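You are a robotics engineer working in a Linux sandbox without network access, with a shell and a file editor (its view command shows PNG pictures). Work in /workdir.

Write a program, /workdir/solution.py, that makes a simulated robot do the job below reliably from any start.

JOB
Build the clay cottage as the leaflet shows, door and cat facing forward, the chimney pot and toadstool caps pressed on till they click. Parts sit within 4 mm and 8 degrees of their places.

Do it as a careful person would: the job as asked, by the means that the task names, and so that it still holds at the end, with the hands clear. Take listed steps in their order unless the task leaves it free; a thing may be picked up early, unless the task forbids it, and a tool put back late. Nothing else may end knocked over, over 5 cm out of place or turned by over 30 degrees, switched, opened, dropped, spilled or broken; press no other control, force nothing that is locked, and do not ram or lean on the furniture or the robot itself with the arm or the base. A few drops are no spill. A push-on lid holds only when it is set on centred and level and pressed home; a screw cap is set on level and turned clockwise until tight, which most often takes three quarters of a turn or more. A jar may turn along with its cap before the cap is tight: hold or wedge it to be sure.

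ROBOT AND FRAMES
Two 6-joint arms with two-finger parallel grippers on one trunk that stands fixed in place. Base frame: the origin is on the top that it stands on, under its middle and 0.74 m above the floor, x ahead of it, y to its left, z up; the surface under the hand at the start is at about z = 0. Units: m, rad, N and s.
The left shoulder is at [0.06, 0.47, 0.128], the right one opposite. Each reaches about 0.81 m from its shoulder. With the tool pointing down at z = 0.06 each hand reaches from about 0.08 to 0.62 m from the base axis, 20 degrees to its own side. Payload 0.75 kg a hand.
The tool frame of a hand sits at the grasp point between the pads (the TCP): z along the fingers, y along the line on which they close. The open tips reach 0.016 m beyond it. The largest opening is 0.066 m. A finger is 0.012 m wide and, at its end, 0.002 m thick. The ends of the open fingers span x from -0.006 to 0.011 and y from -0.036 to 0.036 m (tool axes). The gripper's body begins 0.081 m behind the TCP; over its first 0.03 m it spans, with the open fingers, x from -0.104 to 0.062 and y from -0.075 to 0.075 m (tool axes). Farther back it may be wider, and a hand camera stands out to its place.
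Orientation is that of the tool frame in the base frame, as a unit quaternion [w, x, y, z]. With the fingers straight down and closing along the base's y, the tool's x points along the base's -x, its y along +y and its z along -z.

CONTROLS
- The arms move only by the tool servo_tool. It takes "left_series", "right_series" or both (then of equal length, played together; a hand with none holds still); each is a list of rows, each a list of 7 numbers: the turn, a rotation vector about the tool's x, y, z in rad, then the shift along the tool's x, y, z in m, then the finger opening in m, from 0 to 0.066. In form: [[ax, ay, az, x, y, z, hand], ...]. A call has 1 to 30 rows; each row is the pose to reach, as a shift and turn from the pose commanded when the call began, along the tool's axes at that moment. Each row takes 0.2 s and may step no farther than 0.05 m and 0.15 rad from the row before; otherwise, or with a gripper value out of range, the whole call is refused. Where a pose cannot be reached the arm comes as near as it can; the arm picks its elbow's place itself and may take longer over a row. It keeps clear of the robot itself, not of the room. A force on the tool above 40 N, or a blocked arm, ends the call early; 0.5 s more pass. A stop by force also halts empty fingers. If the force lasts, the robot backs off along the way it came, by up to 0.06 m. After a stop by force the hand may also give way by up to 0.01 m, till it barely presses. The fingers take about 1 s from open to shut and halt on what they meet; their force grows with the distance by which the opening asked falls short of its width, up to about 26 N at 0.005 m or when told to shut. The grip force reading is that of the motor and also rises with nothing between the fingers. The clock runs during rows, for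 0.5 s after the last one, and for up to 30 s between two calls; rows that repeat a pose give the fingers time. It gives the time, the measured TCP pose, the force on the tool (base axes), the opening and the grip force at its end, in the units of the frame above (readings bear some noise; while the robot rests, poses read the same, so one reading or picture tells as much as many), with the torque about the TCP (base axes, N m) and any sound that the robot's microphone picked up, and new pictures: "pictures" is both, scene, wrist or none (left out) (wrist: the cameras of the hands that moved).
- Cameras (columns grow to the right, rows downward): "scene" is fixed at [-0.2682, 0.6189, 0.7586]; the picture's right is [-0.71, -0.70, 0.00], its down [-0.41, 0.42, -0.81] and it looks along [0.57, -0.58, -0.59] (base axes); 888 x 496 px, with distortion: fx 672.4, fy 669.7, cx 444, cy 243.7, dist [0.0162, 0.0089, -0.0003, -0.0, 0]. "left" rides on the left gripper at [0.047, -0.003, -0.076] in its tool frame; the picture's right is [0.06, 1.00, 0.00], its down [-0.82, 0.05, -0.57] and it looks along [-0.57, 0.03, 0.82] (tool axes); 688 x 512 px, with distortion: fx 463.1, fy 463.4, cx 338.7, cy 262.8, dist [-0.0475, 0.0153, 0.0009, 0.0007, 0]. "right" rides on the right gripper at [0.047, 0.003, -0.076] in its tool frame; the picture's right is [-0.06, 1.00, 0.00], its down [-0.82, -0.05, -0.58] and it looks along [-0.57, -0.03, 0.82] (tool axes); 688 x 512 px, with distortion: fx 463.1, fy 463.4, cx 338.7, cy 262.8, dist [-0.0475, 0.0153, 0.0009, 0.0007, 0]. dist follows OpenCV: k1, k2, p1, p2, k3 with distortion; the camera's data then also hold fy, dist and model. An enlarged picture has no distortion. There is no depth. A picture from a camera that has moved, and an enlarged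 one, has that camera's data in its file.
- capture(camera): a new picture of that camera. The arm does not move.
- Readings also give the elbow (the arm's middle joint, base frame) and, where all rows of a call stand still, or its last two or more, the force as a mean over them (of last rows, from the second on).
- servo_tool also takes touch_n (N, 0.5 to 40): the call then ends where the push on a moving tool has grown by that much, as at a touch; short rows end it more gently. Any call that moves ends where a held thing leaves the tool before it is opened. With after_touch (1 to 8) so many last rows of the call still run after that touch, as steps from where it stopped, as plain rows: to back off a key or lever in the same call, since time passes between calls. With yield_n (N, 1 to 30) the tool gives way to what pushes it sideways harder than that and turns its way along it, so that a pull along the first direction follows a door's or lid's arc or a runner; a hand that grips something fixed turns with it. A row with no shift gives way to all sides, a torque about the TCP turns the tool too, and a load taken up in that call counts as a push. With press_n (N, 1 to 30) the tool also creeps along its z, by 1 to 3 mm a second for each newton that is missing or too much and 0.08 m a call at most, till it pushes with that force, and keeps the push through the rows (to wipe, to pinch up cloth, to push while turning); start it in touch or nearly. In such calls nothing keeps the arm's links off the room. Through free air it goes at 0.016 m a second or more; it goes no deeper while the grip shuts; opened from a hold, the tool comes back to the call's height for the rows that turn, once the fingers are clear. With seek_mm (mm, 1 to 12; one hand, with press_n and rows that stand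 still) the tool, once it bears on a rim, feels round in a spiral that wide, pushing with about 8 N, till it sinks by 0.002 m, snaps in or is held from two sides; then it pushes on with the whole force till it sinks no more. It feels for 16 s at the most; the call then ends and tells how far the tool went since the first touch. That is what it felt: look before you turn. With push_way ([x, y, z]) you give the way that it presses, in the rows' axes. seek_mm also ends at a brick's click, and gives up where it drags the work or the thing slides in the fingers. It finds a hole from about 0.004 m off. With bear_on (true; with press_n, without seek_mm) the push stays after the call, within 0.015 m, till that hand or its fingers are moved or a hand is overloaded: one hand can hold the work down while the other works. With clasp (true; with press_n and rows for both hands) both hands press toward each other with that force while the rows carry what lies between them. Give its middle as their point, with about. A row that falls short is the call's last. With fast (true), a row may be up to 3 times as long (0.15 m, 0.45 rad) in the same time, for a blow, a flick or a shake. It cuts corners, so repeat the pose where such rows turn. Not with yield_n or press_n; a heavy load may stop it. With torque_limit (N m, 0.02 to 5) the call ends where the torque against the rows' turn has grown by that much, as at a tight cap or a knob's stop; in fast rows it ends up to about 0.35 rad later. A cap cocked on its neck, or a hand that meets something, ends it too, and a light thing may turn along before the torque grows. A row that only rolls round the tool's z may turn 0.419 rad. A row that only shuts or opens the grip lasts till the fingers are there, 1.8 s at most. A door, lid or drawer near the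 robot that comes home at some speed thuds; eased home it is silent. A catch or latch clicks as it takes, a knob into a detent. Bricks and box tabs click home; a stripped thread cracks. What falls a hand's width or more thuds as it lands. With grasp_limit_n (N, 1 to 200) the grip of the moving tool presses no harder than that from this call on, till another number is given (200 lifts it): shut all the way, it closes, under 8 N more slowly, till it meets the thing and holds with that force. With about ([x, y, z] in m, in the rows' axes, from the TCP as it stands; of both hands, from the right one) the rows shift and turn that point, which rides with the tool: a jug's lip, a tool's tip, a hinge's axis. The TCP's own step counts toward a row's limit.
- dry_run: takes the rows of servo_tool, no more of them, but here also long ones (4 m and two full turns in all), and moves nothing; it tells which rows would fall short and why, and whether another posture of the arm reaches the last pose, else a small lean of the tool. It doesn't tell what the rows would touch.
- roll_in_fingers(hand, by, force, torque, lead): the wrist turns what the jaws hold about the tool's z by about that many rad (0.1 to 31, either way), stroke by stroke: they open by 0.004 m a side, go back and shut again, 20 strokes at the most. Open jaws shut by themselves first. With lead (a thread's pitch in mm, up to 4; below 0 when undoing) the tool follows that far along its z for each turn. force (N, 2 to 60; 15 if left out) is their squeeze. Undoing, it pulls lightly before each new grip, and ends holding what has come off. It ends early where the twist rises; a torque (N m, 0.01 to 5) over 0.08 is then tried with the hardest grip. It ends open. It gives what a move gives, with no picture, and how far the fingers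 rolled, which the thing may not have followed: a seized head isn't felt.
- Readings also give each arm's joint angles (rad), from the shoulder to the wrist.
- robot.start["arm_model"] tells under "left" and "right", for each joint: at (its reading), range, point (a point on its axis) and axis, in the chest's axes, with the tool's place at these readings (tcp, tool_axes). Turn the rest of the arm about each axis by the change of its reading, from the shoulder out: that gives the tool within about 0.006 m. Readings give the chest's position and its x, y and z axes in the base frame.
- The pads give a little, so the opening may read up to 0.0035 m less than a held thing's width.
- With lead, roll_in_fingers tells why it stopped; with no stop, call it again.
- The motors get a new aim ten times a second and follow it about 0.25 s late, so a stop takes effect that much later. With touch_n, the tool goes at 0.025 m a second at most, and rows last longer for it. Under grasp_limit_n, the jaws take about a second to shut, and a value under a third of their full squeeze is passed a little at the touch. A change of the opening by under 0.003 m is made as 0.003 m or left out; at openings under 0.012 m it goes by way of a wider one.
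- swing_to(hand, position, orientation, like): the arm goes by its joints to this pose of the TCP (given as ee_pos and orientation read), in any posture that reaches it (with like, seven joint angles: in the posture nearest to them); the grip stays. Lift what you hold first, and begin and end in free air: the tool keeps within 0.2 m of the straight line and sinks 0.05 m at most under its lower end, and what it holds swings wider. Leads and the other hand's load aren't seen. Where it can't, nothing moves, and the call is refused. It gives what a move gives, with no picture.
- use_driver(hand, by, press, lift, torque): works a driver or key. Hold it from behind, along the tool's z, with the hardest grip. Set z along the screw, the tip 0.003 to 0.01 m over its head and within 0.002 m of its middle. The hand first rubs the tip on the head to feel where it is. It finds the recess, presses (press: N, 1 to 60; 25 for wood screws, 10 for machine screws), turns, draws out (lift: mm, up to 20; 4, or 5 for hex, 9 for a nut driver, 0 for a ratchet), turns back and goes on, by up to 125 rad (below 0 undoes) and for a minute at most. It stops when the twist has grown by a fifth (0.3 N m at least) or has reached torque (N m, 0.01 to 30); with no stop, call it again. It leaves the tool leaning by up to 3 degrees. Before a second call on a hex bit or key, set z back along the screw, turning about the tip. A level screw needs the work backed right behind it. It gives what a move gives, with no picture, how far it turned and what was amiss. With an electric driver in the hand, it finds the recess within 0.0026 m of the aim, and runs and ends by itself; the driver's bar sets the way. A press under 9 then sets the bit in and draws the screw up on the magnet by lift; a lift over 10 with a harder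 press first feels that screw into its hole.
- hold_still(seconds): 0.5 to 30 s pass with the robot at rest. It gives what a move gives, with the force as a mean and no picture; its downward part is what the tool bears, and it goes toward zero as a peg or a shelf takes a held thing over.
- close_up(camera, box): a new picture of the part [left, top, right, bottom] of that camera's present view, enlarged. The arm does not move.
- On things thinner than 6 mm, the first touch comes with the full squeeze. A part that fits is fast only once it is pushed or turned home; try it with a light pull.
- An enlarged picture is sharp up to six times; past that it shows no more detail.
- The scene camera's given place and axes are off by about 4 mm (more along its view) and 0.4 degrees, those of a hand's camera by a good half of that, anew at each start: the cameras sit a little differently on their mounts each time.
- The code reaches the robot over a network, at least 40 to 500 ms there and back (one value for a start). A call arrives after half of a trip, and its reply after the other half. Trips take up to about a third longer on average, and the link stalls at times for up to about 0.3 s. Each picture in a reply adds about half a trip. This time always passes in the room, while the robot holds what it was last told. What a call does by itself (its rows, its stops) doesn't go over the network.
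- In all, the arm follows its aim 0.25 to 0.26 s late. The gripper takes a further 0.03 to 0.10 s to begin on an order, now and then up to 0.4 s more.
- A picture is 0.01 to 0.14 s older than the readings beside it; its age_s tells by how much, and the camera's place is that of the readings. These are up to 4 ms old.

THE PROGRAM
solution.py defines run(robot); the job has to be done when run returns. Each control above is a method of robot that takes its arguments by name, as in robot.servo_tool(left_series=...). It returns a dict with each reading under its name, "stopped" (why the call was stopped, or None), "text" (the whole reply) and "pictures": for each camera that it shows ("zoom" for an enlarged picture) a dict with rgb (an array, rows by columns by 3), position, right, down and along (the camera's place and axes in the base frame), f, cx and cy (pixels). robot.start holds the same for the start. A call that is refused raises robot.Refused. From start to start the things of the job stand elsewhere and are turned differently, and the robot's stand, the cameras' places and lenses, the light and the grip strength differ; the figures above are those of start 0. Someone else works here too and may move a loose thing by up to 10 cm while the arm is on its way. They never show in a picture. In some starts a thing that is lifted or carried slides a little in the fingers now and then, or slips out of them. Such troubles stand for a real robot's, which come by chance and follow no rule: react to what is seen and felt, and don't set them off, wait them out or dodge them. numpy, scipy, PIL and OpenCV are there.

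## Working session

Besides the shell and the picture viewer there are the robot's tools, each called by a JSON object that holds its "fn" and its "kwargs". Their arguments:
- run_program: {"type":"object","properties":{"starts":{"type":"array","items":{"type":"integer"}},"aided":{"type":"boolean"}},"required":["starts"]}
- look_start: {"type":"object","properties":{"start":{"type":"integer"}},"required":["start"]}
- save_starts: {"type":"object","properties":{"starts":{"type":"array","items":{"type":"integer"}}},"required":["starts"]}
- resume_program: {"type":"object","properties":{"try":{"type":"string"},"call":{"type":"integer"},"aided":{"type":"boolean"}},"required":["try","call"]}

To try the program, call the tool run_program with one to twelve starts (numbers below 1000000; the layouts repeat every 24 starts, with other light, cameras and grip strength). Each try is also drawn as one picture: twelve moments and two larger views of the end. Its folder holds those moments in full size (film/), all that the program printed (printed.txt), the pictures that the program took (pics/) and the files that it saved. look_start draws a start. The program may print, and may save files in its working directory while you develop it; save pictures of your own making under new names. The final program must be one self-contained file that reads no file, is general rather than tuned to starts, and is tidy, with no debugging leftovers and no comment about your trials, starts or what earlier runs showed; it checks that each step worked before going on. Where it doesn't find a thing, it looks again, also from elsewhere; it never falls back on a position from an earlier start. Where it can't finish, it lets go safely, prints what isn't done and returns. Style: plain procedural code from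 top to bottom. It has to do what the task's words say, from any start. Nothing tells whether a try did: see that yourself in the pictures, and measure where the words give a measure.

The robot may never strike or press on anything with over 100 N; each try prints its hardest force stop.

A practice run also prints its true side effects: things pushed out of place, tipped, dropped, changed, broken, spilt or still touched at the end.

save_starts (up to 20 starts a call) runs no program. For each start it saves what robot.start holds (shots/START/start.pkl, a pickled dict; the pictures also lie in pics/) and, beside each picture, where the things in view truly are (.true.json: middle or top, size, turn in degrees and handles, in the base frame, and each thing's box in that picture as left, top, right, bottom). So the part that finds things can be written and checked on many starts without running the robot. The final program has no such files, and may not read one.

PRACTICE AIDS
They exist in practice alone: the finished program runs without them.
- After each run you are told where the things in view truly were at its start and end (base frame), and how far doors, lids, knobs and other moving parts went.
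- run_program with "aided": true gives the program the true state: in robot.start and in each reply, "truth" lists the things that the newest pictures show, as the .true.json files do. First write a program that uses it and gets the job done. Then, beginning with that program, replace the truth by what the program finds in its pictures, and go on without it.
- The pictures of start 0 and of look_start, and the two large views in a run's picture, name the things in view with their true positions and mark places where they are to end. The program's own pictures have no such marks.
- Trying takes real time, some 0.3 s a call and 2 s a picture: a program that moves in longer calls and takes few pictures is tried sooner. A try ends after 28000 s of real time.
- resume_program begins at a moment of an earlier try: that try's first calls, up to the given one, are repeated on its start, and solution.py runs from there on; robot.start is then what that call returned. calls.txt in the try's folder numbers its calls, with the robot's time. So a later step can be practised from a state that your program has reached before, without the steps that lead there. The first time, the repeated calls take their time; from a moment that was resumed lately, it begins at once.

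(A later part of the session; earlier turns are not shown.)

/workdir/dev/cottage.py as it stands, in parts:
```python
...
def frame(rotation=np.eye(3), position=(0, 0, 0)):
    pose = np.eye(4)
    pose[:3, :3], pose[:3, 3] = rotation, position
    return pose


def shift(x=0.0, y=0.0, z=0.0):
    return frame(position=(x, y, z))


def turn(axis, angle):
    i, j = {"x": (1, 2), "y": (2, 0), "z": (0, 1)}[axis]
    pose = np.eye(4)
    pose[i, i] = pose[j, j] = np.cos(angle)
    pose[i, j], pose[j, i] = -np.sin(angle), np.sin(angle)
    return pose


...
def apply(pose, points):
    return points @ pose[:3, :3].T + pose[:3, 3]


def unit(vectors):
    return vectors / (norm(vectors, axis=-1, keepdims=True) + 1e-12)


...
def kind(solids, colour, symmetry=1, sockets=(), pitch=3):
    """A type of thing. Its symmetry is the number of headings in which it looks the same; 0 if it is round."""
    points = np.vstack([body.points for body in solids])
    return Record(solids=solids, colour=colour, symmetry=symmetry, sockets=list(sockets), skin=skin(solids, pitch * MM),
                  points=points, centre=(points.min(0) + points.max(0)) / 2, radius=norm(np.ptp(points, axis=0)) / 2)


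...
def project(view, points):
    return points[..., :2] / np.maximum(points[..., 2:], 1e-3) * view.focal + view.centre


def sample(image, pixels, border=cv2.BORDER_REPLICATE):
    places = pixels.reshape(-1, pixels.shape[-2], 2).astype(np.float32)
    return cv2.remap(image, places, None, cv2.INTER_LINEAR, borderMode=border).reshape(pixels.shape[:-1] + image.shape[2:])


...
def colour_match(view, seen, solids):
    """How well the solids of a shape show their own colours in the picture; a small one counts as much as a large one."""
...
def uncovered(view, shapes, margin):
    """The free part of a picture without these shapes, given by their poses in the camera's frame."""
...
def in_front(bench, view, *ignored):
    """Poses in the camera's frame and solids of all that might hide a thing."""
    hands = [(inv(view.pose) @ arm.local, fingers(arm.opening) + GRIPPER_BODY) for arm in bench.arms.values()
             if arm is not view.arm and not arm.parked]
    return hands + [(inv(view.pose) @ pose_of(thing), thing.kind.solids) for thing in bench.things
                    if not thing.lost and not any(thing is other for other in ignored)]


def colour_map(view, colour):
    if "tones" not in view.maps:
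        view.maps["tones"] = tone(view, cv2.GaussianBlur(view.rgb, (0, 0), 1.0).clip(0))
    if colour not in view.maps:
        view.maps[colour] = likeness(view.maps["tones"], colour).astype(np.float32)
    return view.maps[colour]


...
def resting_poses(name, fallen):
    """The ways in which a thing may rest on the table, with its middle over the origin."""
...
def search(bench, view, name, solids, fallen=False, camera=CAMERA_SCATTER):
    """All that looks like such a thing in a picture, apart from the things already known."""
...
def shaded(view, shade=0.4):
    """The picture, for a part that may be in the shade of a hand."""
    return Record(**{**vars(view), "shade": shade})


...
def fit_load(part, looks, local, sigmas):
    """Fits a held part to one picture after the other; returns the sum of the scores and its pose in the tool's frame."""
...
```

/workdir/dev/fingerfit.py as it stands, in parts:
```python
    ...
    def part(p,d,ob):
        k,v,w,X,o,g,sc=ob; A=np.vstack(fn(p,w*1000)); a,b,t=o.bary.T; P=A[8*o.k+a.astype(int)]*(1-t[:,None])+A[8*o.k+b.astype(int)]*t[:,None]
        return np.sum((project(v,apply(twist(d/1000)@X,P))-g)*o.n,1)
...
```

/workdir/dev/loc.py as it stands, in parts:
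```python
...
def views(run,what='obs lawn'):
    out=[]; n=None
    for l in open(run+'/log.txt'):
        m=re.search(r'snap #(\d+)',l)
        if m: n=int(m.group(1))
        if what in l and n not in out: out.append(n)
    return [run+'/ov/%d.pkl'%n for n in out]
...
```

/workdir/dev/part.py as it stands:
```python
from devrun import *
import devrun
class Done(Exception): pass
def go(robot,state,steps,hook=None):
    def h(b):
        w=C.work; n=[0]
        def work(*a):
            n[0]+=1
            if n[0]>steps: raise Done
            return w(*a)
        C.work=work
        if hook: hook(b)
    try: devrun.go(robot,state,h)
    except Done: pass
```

```bash
cd /workdir; grep -v "glide\|snap" runs/030_start23/log.txt | cut -c1-170 | head -50
```

```text
BRING ['door'] #173
 plan door left cost 5.6 grip 20.0 to lawn [-25. -21.   5.] cpu 0.7
  pick door #173 t=279
    obs rack s0.39 n600 sh0.24 st1.1 [-1.  -0.7  0.2] [-0.2  0.2 -0. ] 
    part door s0.44 n205 sh0.72 st1.3 [-0.1 -0.8  0.1] [-0.2  0.5 -1.6]
    load door True w5.0 | 0.28 [-0.4 -0.3 -0.2] [ 0.1  0.1 -0.1] | 0.33 [-4.2 -0.7 -8.4] [-0.5  0.9 -0.1]
  put door #188 t=302
    load door False w5.0 | 0.21 [-0.4 -0.2 -0.1] [0.2 0.1 0. ] | 0.34 [-14.2  -0.3  -0.1] [-0.  15.2 -0.2]
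 TROUBLE #191 the door may have slid in the fingers
BRING ['door'] #192
  examine #192
    SIDE door True [ -1.   -0.5 -12.9] [-0.3 -2.8 -0.1] [0.24, 0.73, 0.72, 0.39, 0.39]
 plan door left cost 4.3 grip 17.0 to lawn [-25. -21.   5.] cpu 0.0
  put door #197 t=317
    load door True w5.0 | 0.44 [-0.1 -0.2 -0.2] [-0.2  0.  -0.5] | 0.47 [-0.2 -0.3 -1.7] [-0.3 -0.2 -0.4]
    obs lawn s0.54 n632 sh0.33 st2.0 [-0.2 -0.6  1.2] [ 0.  -0.   0.1] 
    load door True w5.0 | 0.51 [-0.  -0.4 -0.2] [-0.4 -0.1 -0.4] | 0.53 [ 2.6 -0.5 -2.2] [-0.6 -3.1 -0.3]
    obs lawn s0.60 n639 sh0.27 st1.9 [ 0.5 -0.3 -0.1] [-0. -0. -0.] 
   STOPPED #213 servo_tool stopped in row 3 (left hand): it sank and bears again, or is held from two sides; the commanded pose is now the measured one None
   SEEK [ 0.1   0.35 -9.58] []
   lower True
    obs lawn s0.58 n773 sh0.42 st1.6 [ 0.   0.5 -0.2] [0. 0. 0.] 
    part door s0.51 n150 sh0.58 st1.4 [0. 0. 0.] [ 0. -0.  0.]
BRING ['wall'] #219
 plan wall left cost 5.5 grip 20.0 to lawn [-25.  51.   5.] cpu 0.4
  pick wall #219 t=351
    obs rack s0.39 n798 sh0.33 st0.7 [ 0. -0. -0.] [ 0.1 -0.   0.2] 
    part wall s0.58 n158 sh0.50 st0.7 [ 0.5  0.1 -0.4] [ 0.1  0.6 -0.2]
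    load wall True w5.0 | 0.52 [ 0.1 -0.1  0.5] [-0.2 -0.2 -0.1] | 0.55 [ 0.4 -0.1  0.9] [-0.2 -1.4 -0.1]
  put wall #229 t=366
    load wall True w5.0 | 0.52 [-0.5 -0.   0.2] [-0.1  0.  -0. ] | 0.54 [-0.5 -0.   1.2] [-0.2 -0.9 -0. ]
    obs lawn s0.45 n670 sh0.25 st1.0 [ 0.  -0.2 -0.6] [-0.2  0.  -0.1] 
    load wall True w5.0 | 0.50 [-0.4 -0.   0.3] [-0.1 -0.  -0. ] | 0.52 [-0.9  0.   1.3] [-0.1 -0.2  0. ]
    obs lawn s0.49 n269 sh0.11 st1.0 [ 0.5 -0.5  0.1] [ 0.1 -0.1 -0.1] 
   lower True
    obs lawn s0.53 n366 sh0.19 st1.0 [-0.1  0.2  0. ] [-0.  0.  0.] 
    part wall s0.62 n109 sh0.34 st0.8 [0. 0. 0.] [-0.  0. -0.]
BRING ['wall'] #250
 plan wall left cost 2.7 grip 0.0 to rack [  0.   -85.75   5.  ] cpu 1.4
  pick wall #250 t=395
    obs rack s0.36 n1112 sh0.48 st0.5 [-0.5  0.3 -0.4] [ 0.2 -0.2  0. ] 
    part wall s0.56 n160 sh0.53 st1.3 [ 0.4  0.1 -1.2] [ 0.1  0.4 -0.1]
    load wall True w5.0 | 0.56 [-0.2 -0.2  0.9] [-0.4  0.3  0. ] | 0.60 [-0.6 -0.2  1.8] [-0.4  0.4  0. ]
  put wall #260 t=411
    load wall True w5.0 | 0.50 [-0.4 -0.1  0.7] [-0.2  0.4  0.1] | 0.54 [-0.7 -0.1  1.9] [-0.3  0.2  0. ]
    obs rack s0.34 n621 sh0.46 st1.3 [-0.2  0.7  0.3] [-0.4 -0.3 -0.4] 
    load wall True w5.0 | 0.54 [-0.4  0.1  0.1] [-0.   0.1  0.1] | 0.55 [-0.6  0.   1.6] [-0.1  0.3  0.1]
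    obs rack s0.33 n697 sh0.45 st2.4 [ 0.1 -0.3  0.3] [-0.  -0.4 -0.2] 
   lower True
    obs rack s0.34 n761 sh0.34 st0.8 [ 0.1  0.  -0.8] [0.2 0.6 0.3] 
```

```bash
cd /workdir; cat dev/fall_algo.py; cat dev/fall.py; cat dev/dropdata.py; ls runs/025_start15/dr
```

```text
LOOK_ALIKE = {"white": ("cream", "steel"), "cream": ("white", "steel"), "slate": ("steel",)}


def evidence(bench, view, colour):
    """Where the picture has a colour that the known things do not account for, and where they or the fingers block the sight."""
    known, alike = in_front(bench, view), (colour, *LOOK_ALIKE.get(colour, ()))
    own = colour_map(view, colour) * (1 - colour_map(view, "table") * (colour in ("cream", "white")))
    own *= uncovered(view, [(seen, [body for body in solids if body.colour in alike]) for seen, solids in known], 2)
    standing = [(seen, [body for body in solids if body.colour not in ("green", "wood")]) for seen, solids in known]
    return own, 1 - uncovered(view, standing, 0)


def tumble(bench, views, sort, start):
    """The pose near a point in which a part best fills the patches of its colours in the pictures, by a narrowing random search."""
    random, bodies = np.random.default_rng(0), [body for body in sort.solids if not body.flat]
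    clouds = {colour: skin([body for body in bodies if body.colour == colour], sort.radius / 3.5) - sort.centre for colour in {body.colour for body in bodies}}
    maps = []
    for view in views:
        seen = {colour: evidence(bench, view, colour) for colour in {body.colour for body in sort.solids}}
        any_own = np.max([own for own, _ in seen.values()], 0)
        maps.append({colour: np.maximum(0.6 * any_own + 0.4 * seen[colour][0] * (len(clouds) > 1) + 0.4 * any_own * (len(clouds) == 1), 0.3 * seen[colour][1]) for colour in clouds})
    ray = unit(views[0].pose[:3, 3] - start)
    middles = start + ray * random.uniform(-0.03, 0.07, (4000, 1)) + random.normal(0, sort.radius / 4, (4000, 3))
    turns = Rotation.random(4000, 0)
    for width in np.geomspace(0.3, 0.02, 9):
        worth, matrices = np.zeros(len(middles)), turns.as_matrix()
        for colour, cloud in clouds.items():
            points = (middles[:, None] + 0.93 * cloud @ matrices.transpose(0, 2, 1)).astype(np.float32)
            worth -= 30 * len(views) * np.maximum(-points[..., 2], 0).sum(1)
            for view, images in zip(views, maps):
                blur = 0.4 * width * sort.radius * view.focal / norm(view.pose[:3, 3] - start)
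                worth += sample(cv2.GaussianBlur(images[colour], (0, 0), blur), project(view, apply(inv(view.pose).astype(np.float32), points))).sum(1)
        best = np.argsort(-worth)[:60]
        pose, score = frame(matrices[best[0]], middles[best[0]]) @ shift(*-sort.centre), worth[best[0]]
        again, jitter = np.r_[best, np.repeat(best, 25)], np.r_[np.zeros((60, 6)), random.normal(0, width, (1500, 6))]
        middles, turns = middles[again] + jitter[:, :3] * sort.radius / 2, Rotation.from_rotvec(jitter[:, 3:]) * turns[again]
    return score / len(views) / sum(map(len, clouds.values())), pose


FLIPS = [turn("z", k * np.pi / 2) @ turn("x", over) for k in range(4) for over in (0, np.pi)]


def fit_loose(bench, views, part, guess):
    """Fits a part to the pictures from a rough pose, also turned over or round; returns the mean score and its pose."""
    sort, pivot = part.kind, shift(*apply(guess, part.kind.centre) - PINCH)
    looks = [(shaded(view), inv(view.pose) @ pivot, in_front(bench, view, part)) for view in views]
    fits = []
    for flip in FLIPS[:2] if sort.symmetry == 0 else FLIPS:
        local = inv(pivot) @ guess @ shift(*sort.centre) @ flip @ shift(*-sort.centre)
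        for sigmas in ((2.5, 2.5, 2.5, 6, 6, 6), (0.8, 0.8, 0.8, 2, 2, 2)):
            worth, local = fit_load(part, looks, local, sigmas)
        match = np.mean([colour_match(view, tool @ local, sort.solids) for view, tool, _ in looks])
        fits.append((worth / len(views), match, pivot @ local))
    return max(fits, key=lambda fit: fit[0] + fit[1] / 2)
import os; os.environ['OMP_NUM_THREADS']=os.environ['OPENBLAS_NUM_THREADS']='1'
import sys; sys.path.insert(0,'/workdir/dev')
from tools import *
cv2.setNumThreads(1)
COLOURS['table']=(0,0,.05,.05,-.6,.05)
exec(open('/workdir/dev/fall_algo.py').read())
NM={'light':'light','log':'log','door':'door','wall':'window','roof':'roof','pot':'pot','stem':'stem','cap':'cap','cat':'cat','fence':'fence'}
ims=[]
for run in sys.argv[1:]:
  junk=[]
  for f in sorted(glob.glob('/workdir/runs/%s/dr/*.pkl'%run)):
    arms,things,p,views,truths=load(f); b=Record(arms=arms,things=things+junk); t0=time.time()
    for a in arms.values(): a.parked=True
    for v in views: v.rgb=v.rgb.astype(np.float32); v.free=v.free.astype(np.float32)
    res=[]; tried=[]
    for k,v in enumerate(views):
        own=evidence(b,v,p.kind.colour)[0]; v.maps['keep']=v.maps[p.kind.colour]; v.maps[p.kind.colour]=own
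        pl=patches(v,v.free,p.name); v.maps[p.kind.colour]=v.maps['keep']
        for x in pl:
            if all(norm(x-y)>.025 for y in tried):
                tried.append(x); s,pose=tumble(b,views[k:]+views[:k],p.kind,np.r_[x,p.kind.centre[2]])
                if s>.3: res.append((s,)+fit_loose(b,views,p,pose))
    res.sort(key=lambda r:-r[1]-r[2]/2)
    if not res: print(f[-22:],'NONE',len(tried)); continue
    s,w,m,pose=res[0]; c=apply(pose,p.kind.centre)
    T=[t for t in truths if NM[p.name] in t['name']]; t=min(T,key=lambda t:norm(t['centre']-c)) if T else None
    print(f[-22:-4].ljust(18),'n%d fill %.2f s %.2f col %.2f'%(len(tried),s,w,m),'tilt %.0f'%np.degrees(np.arccos(pose[2,2])),t and (mm(c-t['centre']).round(1),t['tilt']),'others',[(round(r[0],2),round(r[1],2)) for r in res[1:] if norm(apply(r[3],p.kind.centre)-c)>.02][:2],'%.0fs'%(time.time()-t0),flush=True)
    p.local,p.lost=pose,False; junk.append(p)
    for v in views[:2]:
        u=project(v,apply(inv(v.pose),c)).astype(int).clip(60,[628,452]); ims.append(draw(v,[(inv(v.pose)@pose,p.kind.solids)],1.5,(u[0]-60,u[1]-60,u[0]+60,u[1]+60)))
sheet(ims,8,'/workdir/v/%s.png'%sys.argv[1][-2:])
"""Practice only: lets parts fall in mid-carry and saves views of where they land."""
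from tools import *
def hook(b):
    rnd=np.random.default_rng(int(os.getcwd().split('start')[-1])); swing0=C.swing; C.inspect=lambda b:None
    quota={'light':[1],'log':[0,1,0,1],'door':[1],'wall':[0,1,0],'roof':[1],'pot':[1],'stem':[0,1],'cap':[1,1],'cat':[1],'fence':[1,0]}
    goal={}; carry0=C.carry; virtual=[]; os.makedirs('dr',exist_ok=True); cnt=[0]
    def carry(bench,part,holder,place):
        if id(part) not in goal: goal[id(part)]=[holder,place,quota[part.name].pop(0)]
        return carry0(bench,part,holder,place)
    C.carry=carry
    def swing(bench,arm,tool):
        p=arm.load
        if p is None or not goal[id(p)][2]: return swing0(bench,arm,tool)
        q1=inverse(arm.side,tool)-arm.offsets
        if norm(tool[:2,3]-arm.local[:2,3])<.03: return swing0(bench,arm,tool)
        f=min(rnd.uniform(.05,1.25),1)
        swing0(bench,arm,forward(arm.side,arm.q+f*(q1-arm.q)+arm.offsets))
        C.lose(p); arm.load=None; last=middle_of(p); C.set_fingers(bench,arm,WIDE_OPEN); r=bench.robot.hold_still(seconds=1.5); say('DROP',p.name,f,mm(last),r.get('heard'))
        for v in virtual: bench.things[:]=[t for t in bench.things if t is not v]
        C.make_safe(bench); a=nearer_arm(bench,last); park(bench,other_arm(bench,a)); views=[]; truths=[]
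        for around,d in ((0,.34),(-65,.28),(65,.28)):
            try: v=look_at(bench,a,last*[1,1,0],d,around)
            except Trouble: continue
            views.append(Record(**{**vars(v),'maps':{},'rgb':v.rgb.clip(0,255).astype(np.uint8),'free':v.free.astype(np.uint8)})); truths+=bench.robot.last.get('truth') or []
        dump((bench.arms,bench.things,p,views,truths),'dr/%02d_%s.pkl'%(cnt[0],p.name)); cnt[0]+=1
        p.holder,p.seat=goal[id(p)][:2]; p.local=p.seat.seat; p.clicked=True; virtual.append(p)
        bench.things+=[v for v in virtual if v is not p]
        raise Trouble('dropped on purpose')
    C.swing=swing
00_light.pkl
01_log.pkl
02_log.pkl
03_door.pkl
04_wall.pkl
05_roof.pkl
06_pot.pkl
07_stem.pkl
08_cap.pkl
09_cap.pkl
10_cat.pkl
11_fence.pkl
```

```bash
cd /workdir; cat > dev/fall_algo.py <<'EOF'
LOOK_ALIKE = {"white": ("cream", "steel"), "cream": ("white", "steel"), "slate": ("steel",), "orange": ("red",), "red": ("orange",)}


def novelty(bench, view, colour):
    """Where the picture has a colour that neither the table nor the known things account for."""
    alike = (colour, *LOOK_ALIKE.get(colour, ()))
    own = colour_map(view, colour) * uncovered(view, [(seen, [body for body in solids if body.colour in alike]) for seen, solids in in_front(bench, view)], 2)
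    return own * np.clip((view.maps["tones"][..., 2] - 0.08) / 0.1, 0, 1).astype(np.float32) if colour == "cream" else own


def evidence(bench, view, sort):
    """For each colour of a part, how much each pixel speaks for or against it. What may hide the part says little."""
    own = {body.colour: novelty(bench, view, body.colour) for body in sort.solids}
    standing = [(seen, [body for body in solids if body.colour not in ("green", "wood")]) for seen, solids in in_front(bench, view)]
    hiding, any_own = 0.4 * (1 - uncovered(view, standing, 0)), np.max(list(own.values()), 0)
    return {colour: np.maximum(0.7 * any_own + 0.3 * own[colour], hiding) - 0.45 for colour in own}


def facets(sort, random, count=120):
    """Random points on the outside of a part, about its middle, with their normals and colours."""
    bodies = [(body, ConvexHull(body.points)) for body in sort.solids if not body.flat]
    corners = np.vstack([body.points[hull.simplices] for body, hull in bodies])
    areas = np.cumsum(norm(np.cross(corners[:, 1] - corners[:, 0], corners[:, 2] - corners[:, 0]), axis=1))
    k = np.searchsorted(areas, (np.arange(count) + 0.5) / count * areas[-1])
    points = np.sum(corners[k] * random.dirichlet([1, 1, 1], count)[..., None], 1)
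    normals = np.vstack([hull.equations[:, :3] for _, hull in bodies])[k]
    colours = np.concatenate([[body.colour] * len(hull.simplices) for body, hull in bodies])[k]
    outer = np.all([((points + normals * MM) @ body.planes[:, :3].T + body.planes[:, 3]).max(1) > 0 for body, _ in bodies], 0)
    return points[outer] - sort.centre, normals[outer], colours[outer]


def tumble(bench, views, name, start):
    """The pose near a point in which a part best covers the patches of its colours in the pictures, by a narrowing random search."""
    sort, random = KINDS[name], np.random.default_rng(0)
    (points, normals, colours), maps = facets(sort, random), [evidence(bench, view, sort) for view in views]
    rests = Rotation.from_matrix([rest[:3, :3] for rest in resting_poses(name, True)])
    turns = Rotation.concatenate([Rotation.random(2000, 0), rests[random.integers(len(rests), size=2000)]])
    middles = start + unit(views[0].pose[:3, 3] - start) * random.uniform(-0.03, 0.07, (4000, 1)) + random.normal(0, sort.radius / 4, (4000, 3))
    for width in np.geomspace(0.3, 0.02, 9):
        matrices = turns.as_matrix()
        places = (middles[:, None] + points @ matrices.transpose(0, 2, 1)).astype(np.float32)
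        worth = -30 * np.maximum(-places[..., 2], 0).sum(1)
        for view, images in zip(views, maps):
            facing = np.maximum(np.einsum("pij,pi,nj->pn", matrices, unit(view.pose[:3, 3] - middles), normals, optimize=True), 0)
            pixels, blur = project(view, apply(inv(view.pose).astype(np.float32), places)), 0.3 * width * sort.radius * view.focal / norm(view.pose[:3, 3] - start)
            for colour in set(colours):
                worth += np.sum((sample(cv2.GaussianBlur(images[colour], (0, 0), blur), pixels[:, colours == colour])) * facing[:, colours == colour], 1)
        best = np.argsort(-worth)[:60]
        pose, score = frame(matrices[best[0]], middles[best[0]]) @ shift(*-sort.centre), worth[best[0]]
        again, jitter = np.r_[best, np.repeat(best, 25)], np.r_[np.zeros((60, 6)), random.normal(0, width, (1500, 6))]
        middles, turns = middles[again] + jitter[:, :3] * sort.radius / 2, Rotation.from_rotvec(jitter[:, 3:]) * turns[again]
    return 8 * score / len(views) / len(points), pose


FLIPS = [turn("z", k * np.pi / 2) @ turn("x", over) for k in range(4) for over in (0, np.pi)]


def fit_loose(bench, views, part, guess):
    """Fits a part to the pictures from a rough pose, also turned over or round; returns the mean score and its pose."""
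    sort, pivot = part.kind, shift(*apply(guess, part.kind.centre) - PINCH)
    looks = [(shaded(view), inv(view.pose) @ pivot, in_front(bench, view, part)) for view in views]
    fits = []
    for flip in FLIPS[:2] if sort.symmetry == 0 else FLIPS:
        local = inv(pivot) @ guess @ shift(*sort.centre) @ flip @ shift(*-sort.centre)
        for sigmas in ((2.5, 2.5, 2.5, 6, 6, 6), (0.8, 0.8, 0.8, 2, 2, 2)):
            worth, local = fit_load(part, looks, local, sigmas)
        match = np.mean([colour_match(view, tool @ local, sort.solids) for view, tool, _ in looks])
        fits.append((worth / len(views), match, pivot @ local))
    return max(fits, key=lambda fit: fit[0] + fit[1] / 2)
EOF
sed -i "s/own=evidence(b,v,p.kind.colour)\[0\]/own=novelty(b,v,p.kind.colour)/; s/tumble(b,views\[k:\]+views\[:k\],p.kind,/tumble(b,views[k:]+views[:k],p.name,/; s/if s>.3:/if s>.08:/" dev/fall.py
(timeout 550 python3 dev/fall.py 025_start15 025_start21 > /tmp/f1.txt 2>&1 &) ; timeout 550 python3 dev/fall.py 025_start17 025_start22 > /tmp/f2.txt 2>&1; sleep 5; cat /tmp/f1.txt /tmp/f2.txt | sed 's/array//; s/np.float64//g' | cut -c1-150
```

```text
tart15/dr/00_light n2 fill 0.95 s 0.58 col 0.99 tilt 2 (([ 2.1,  3.2, -1.5]), 0) others [(np.float32(0.26), 0.05)] 2s
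_start15/dr/01_log n3 fill 0.93 s 0.54 col 0.87 tilt 90 (([ 0.6,  2.2, -1.7]), 90) others [] 2s
_start15/dr/02_log n11 fill 1.08 s 0.63 col 0.98 tilt 91 (([2.1, 3.9, 0.6]), 90) others [(np.float32(0.1), 0.09), (np.float32(0.09), 0.07)] 6s
start15/dr/03_door n3 fill 1.15 s 0.59 col 0.97 tilt 88 (([ 1.4,  2.5, -2.2]), 90) others [(np.float32(0.12), 0.08), (np.float32(0.12), 0.0)] 6s
start15/dr/04_wall n2 fill 1.09 s 0.42 col 0.85 tilt 100 (([ 0.6,  3.1, -2.7]), 100) others [(np.float32(0.12), 0.0)] 4s
start15/dr/05_roof n5 fill 1.14 s 0.64 col 0.93 tilt 1 (([-1.3,  6.4,  0.2]), 0) others [] 12s
_start15/dr/06_pot n1 fill 0.54 s 0.47 col 0.68 tilt 91 None others [] 1s
start15/dr/07_stem n6 fill 0.18 s 0.51 col 0.82 tilt 178 (([ 2.3,  4.7, -9. ]), 0) others [(np.float32(0.43), 0.27), (np.float32(0.4), 0.23)] 4s
_start15/dr/08_cap n1 fill 0.84 s 0.64 col 0.92 tilt 19 None others [] 1s
_start15/dr/09_cap n5 fill 0.95 s 0.65 col 0.91 tilt 33 None others [(np.float32(0.08), 0.15), (np.float32(0.11), 0.0)] 3s
_start15/dr/10_cat n1 fill 0.95 s 0.45 col 0.78 tilt 92 (([1.3, 5.5, 1.1]), 87) others [] 2s
tart15/dr/11_fence n5 fill 1.33 s 0.47 col 0.98 tilt 105 (([ 2.2,  1.6, -0.5]), 90) others [(np.float32(0.34), 0.2), (np.float32(0.23), 0.05)] 8s
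tart21/dr/00_light n3 fill 1.11 s 0.57 col 0.99 tilt 0 (([-0.2, -0.4,  0.5]), 0) others [(np.float32(0.12), 0.12), (np.float32(0.12), 0.12)] 3s
_start21/dr/01_log n9 fill 0.39 s 0.68 col 0.97 tilt 0 (([-0.7, -1.3, -0.5]), 0) others [(np.float32(0.22), 0.07), (np.float32(0.23), 0.08)] 4s
_start21/dr/02_log n6 fill 0.90 s 0.72 col 0.99 tilt 106 (([-0.4, -1.1, -0.8]), 73) others [(np.float32(0.37), 0.17), (np.float32(0.12), 0.0)] 4s
start21/dr/03_door n2 fill 1.13 s 0.00 col 0.93 tilt 89 (([-1.4, -0.3,  1.2]), 91) others [] 2s
tart17/dr/00_light n3 fill 1.07 s 0.55 col 0.99 tilt 1 (([-4.1,  0.2, -2.1]), 0) others [(np.float32(0.5), 0.09), (np.float32(0.51), 0.08)] 3s
_start17/dr/01_log n8 fill 0.81 s 0.57 col 0.79 tilt 94 (([-4.2,  0.5,  1. ]), 90) others [(np.float32(0.1), 0.09)] 4s
_start17/dr/02_log n6 fill 0.20 s 0.60 col 0.91 tilt 180 (([-3.6,  0.2, -0.8]), 0) others [(np.float32(0.38), 0.15)] 4s
start17/dr/03_door n1 fill 1.41 s 0.61 col 0.97 tilt 88 (([-4.1, -0. , -1.4]), 90) others [] 2s
start17/dr/04_wall n1 fill 1.00 s 0.37 col 0.83 tilt 93 (([-4.2, -0.4, -1.6]), 90) others [] 2s
start17/dr/05_roof n3 fill 1.24 s 0.67 col 0.99 tilt 6 (([-3.7,  0.3, -0.3]), 6) others [] 5s
_start17/dr/06_pot n1 fill 0.40 s 0.34 col 0.71 tilt 169 None others [] 1s
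start17/dr/07_stem n5 fill 0.93 s 0.64 col 0.91 tilt 83 (([-3.4,  0.2, -0.4]), 90) others [(np.float32(0.43), 0.28), (np.float32(0.38), 0.1)] 3s
_start17/dr/08_cap n2 fill 1.12 s 0.66 col 0.99 tilt 153 None others [(np.float32(0.84), 0.14)] 2s
_start17/dr/09_cap n4 fill 1.13 s 0.73 col 0.98 tilt 17 None others [(np.float32(0.78), 0.37), (np.float32(0.77), 0.19)] 3s
_start17/dr/10_cat n2 fill 0.84 s 0.48 col 0.75 tilt 90 (([-3.4, -0.9,  0.4]), 94) others [] 6s
tart17/dr/11_fence n7 fill 0.53 s 0.35 col 0.72 tilt 134 (([ 8.9, 17.3, -1.8]), 82) others [(np.float32(0.11), 0.26), (np.float32(0.24), 0.11)] 11s
tart22/dr/00_light n3 fill 0.93 s 0.62 col 0.97 tilt 34 (([ 4.6,  3.3, -1.2]), 35) others [(np.float32(0.35), 0.05), (np.float32(0.29), 0.08)] 3s
_start22/dr/01_log n8 fill 1.15 s 0.58 col 1.00 tilt 113 (([ 8.2,  3.7, -1.6]), 68) others [(np.float32(0.2), 0.18)] 5s
_start22/dr/02_log n7 fill 1.14 s 0.61 col 1.00 tilt 90 (([ 7.7,  5.4, -0.4]), 90) others [(np.float32(0.09), 0.11), (np.float32(0.46), 0.11)] 4s
start22/dr/03_door n2 fill 1.35 s 0.05 col 0.82 tilt 102 (([ 6.1,  8.6, -5.9]), 90) others [] 3s
```

```bash
cd /workdir; sleep 20; tail -n +17 /tmp/f1.txt /tmp/f2.txt | cut -c1-200; python3 -c "
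import cv2,numpy as np
ims=[cv2.imread('v/%d.png'%k) for k in (15,17,21,22)]
cv2.imwrite('v/a.png',np.vstack([i for i in ims if i is not None]))"
```

```text
==> /tmp/f1.txt <==
start21/dr/04_wall.pkl NONE 3
start21/dr/05_roof n2 fill 1.29 s 0.68 col 0.99 tilt 0 (array([-0.3, -1.6, -0.1]), 0) others [] 6s
_start21/dr/06_pot n1 fill 0.63 s 0.69 col 0.91 tilt 89 (array([-0.6, -0.2, -2. ]), 89) others [] 1s
start21/dr/07_stem n2 fill 1.15 s 0.55 col 0.99 tilt 95 (array([-1.3, -2.9, -2.9]), 90) others [(np.float32(0.32), 0.05)] 1s
_start21/dr/08_cap n1 fill 0.98 s 0.66 col 0.94 tilt 21 (array([-207.5,   95.1,   44.5]), 0) others [] 1s
_start21/dr/09_cap n1 fill 1.15 s 0.69 col 0.98 tilt 20 (array([-1.8,  1.9,  7.4]), 170) others [] 1s

==> /tmp/f2.txt <==[ WARN:0@0.077] global loadsave.cpp:275 findDecoder imread_('v/21.png'): can't open/read file: check file path/integrity
[ WARN:0@0.077] global loadsave.cpp:275 findDecoder imread_('v/22.png'): can't open/read file: check file path/integrity
```

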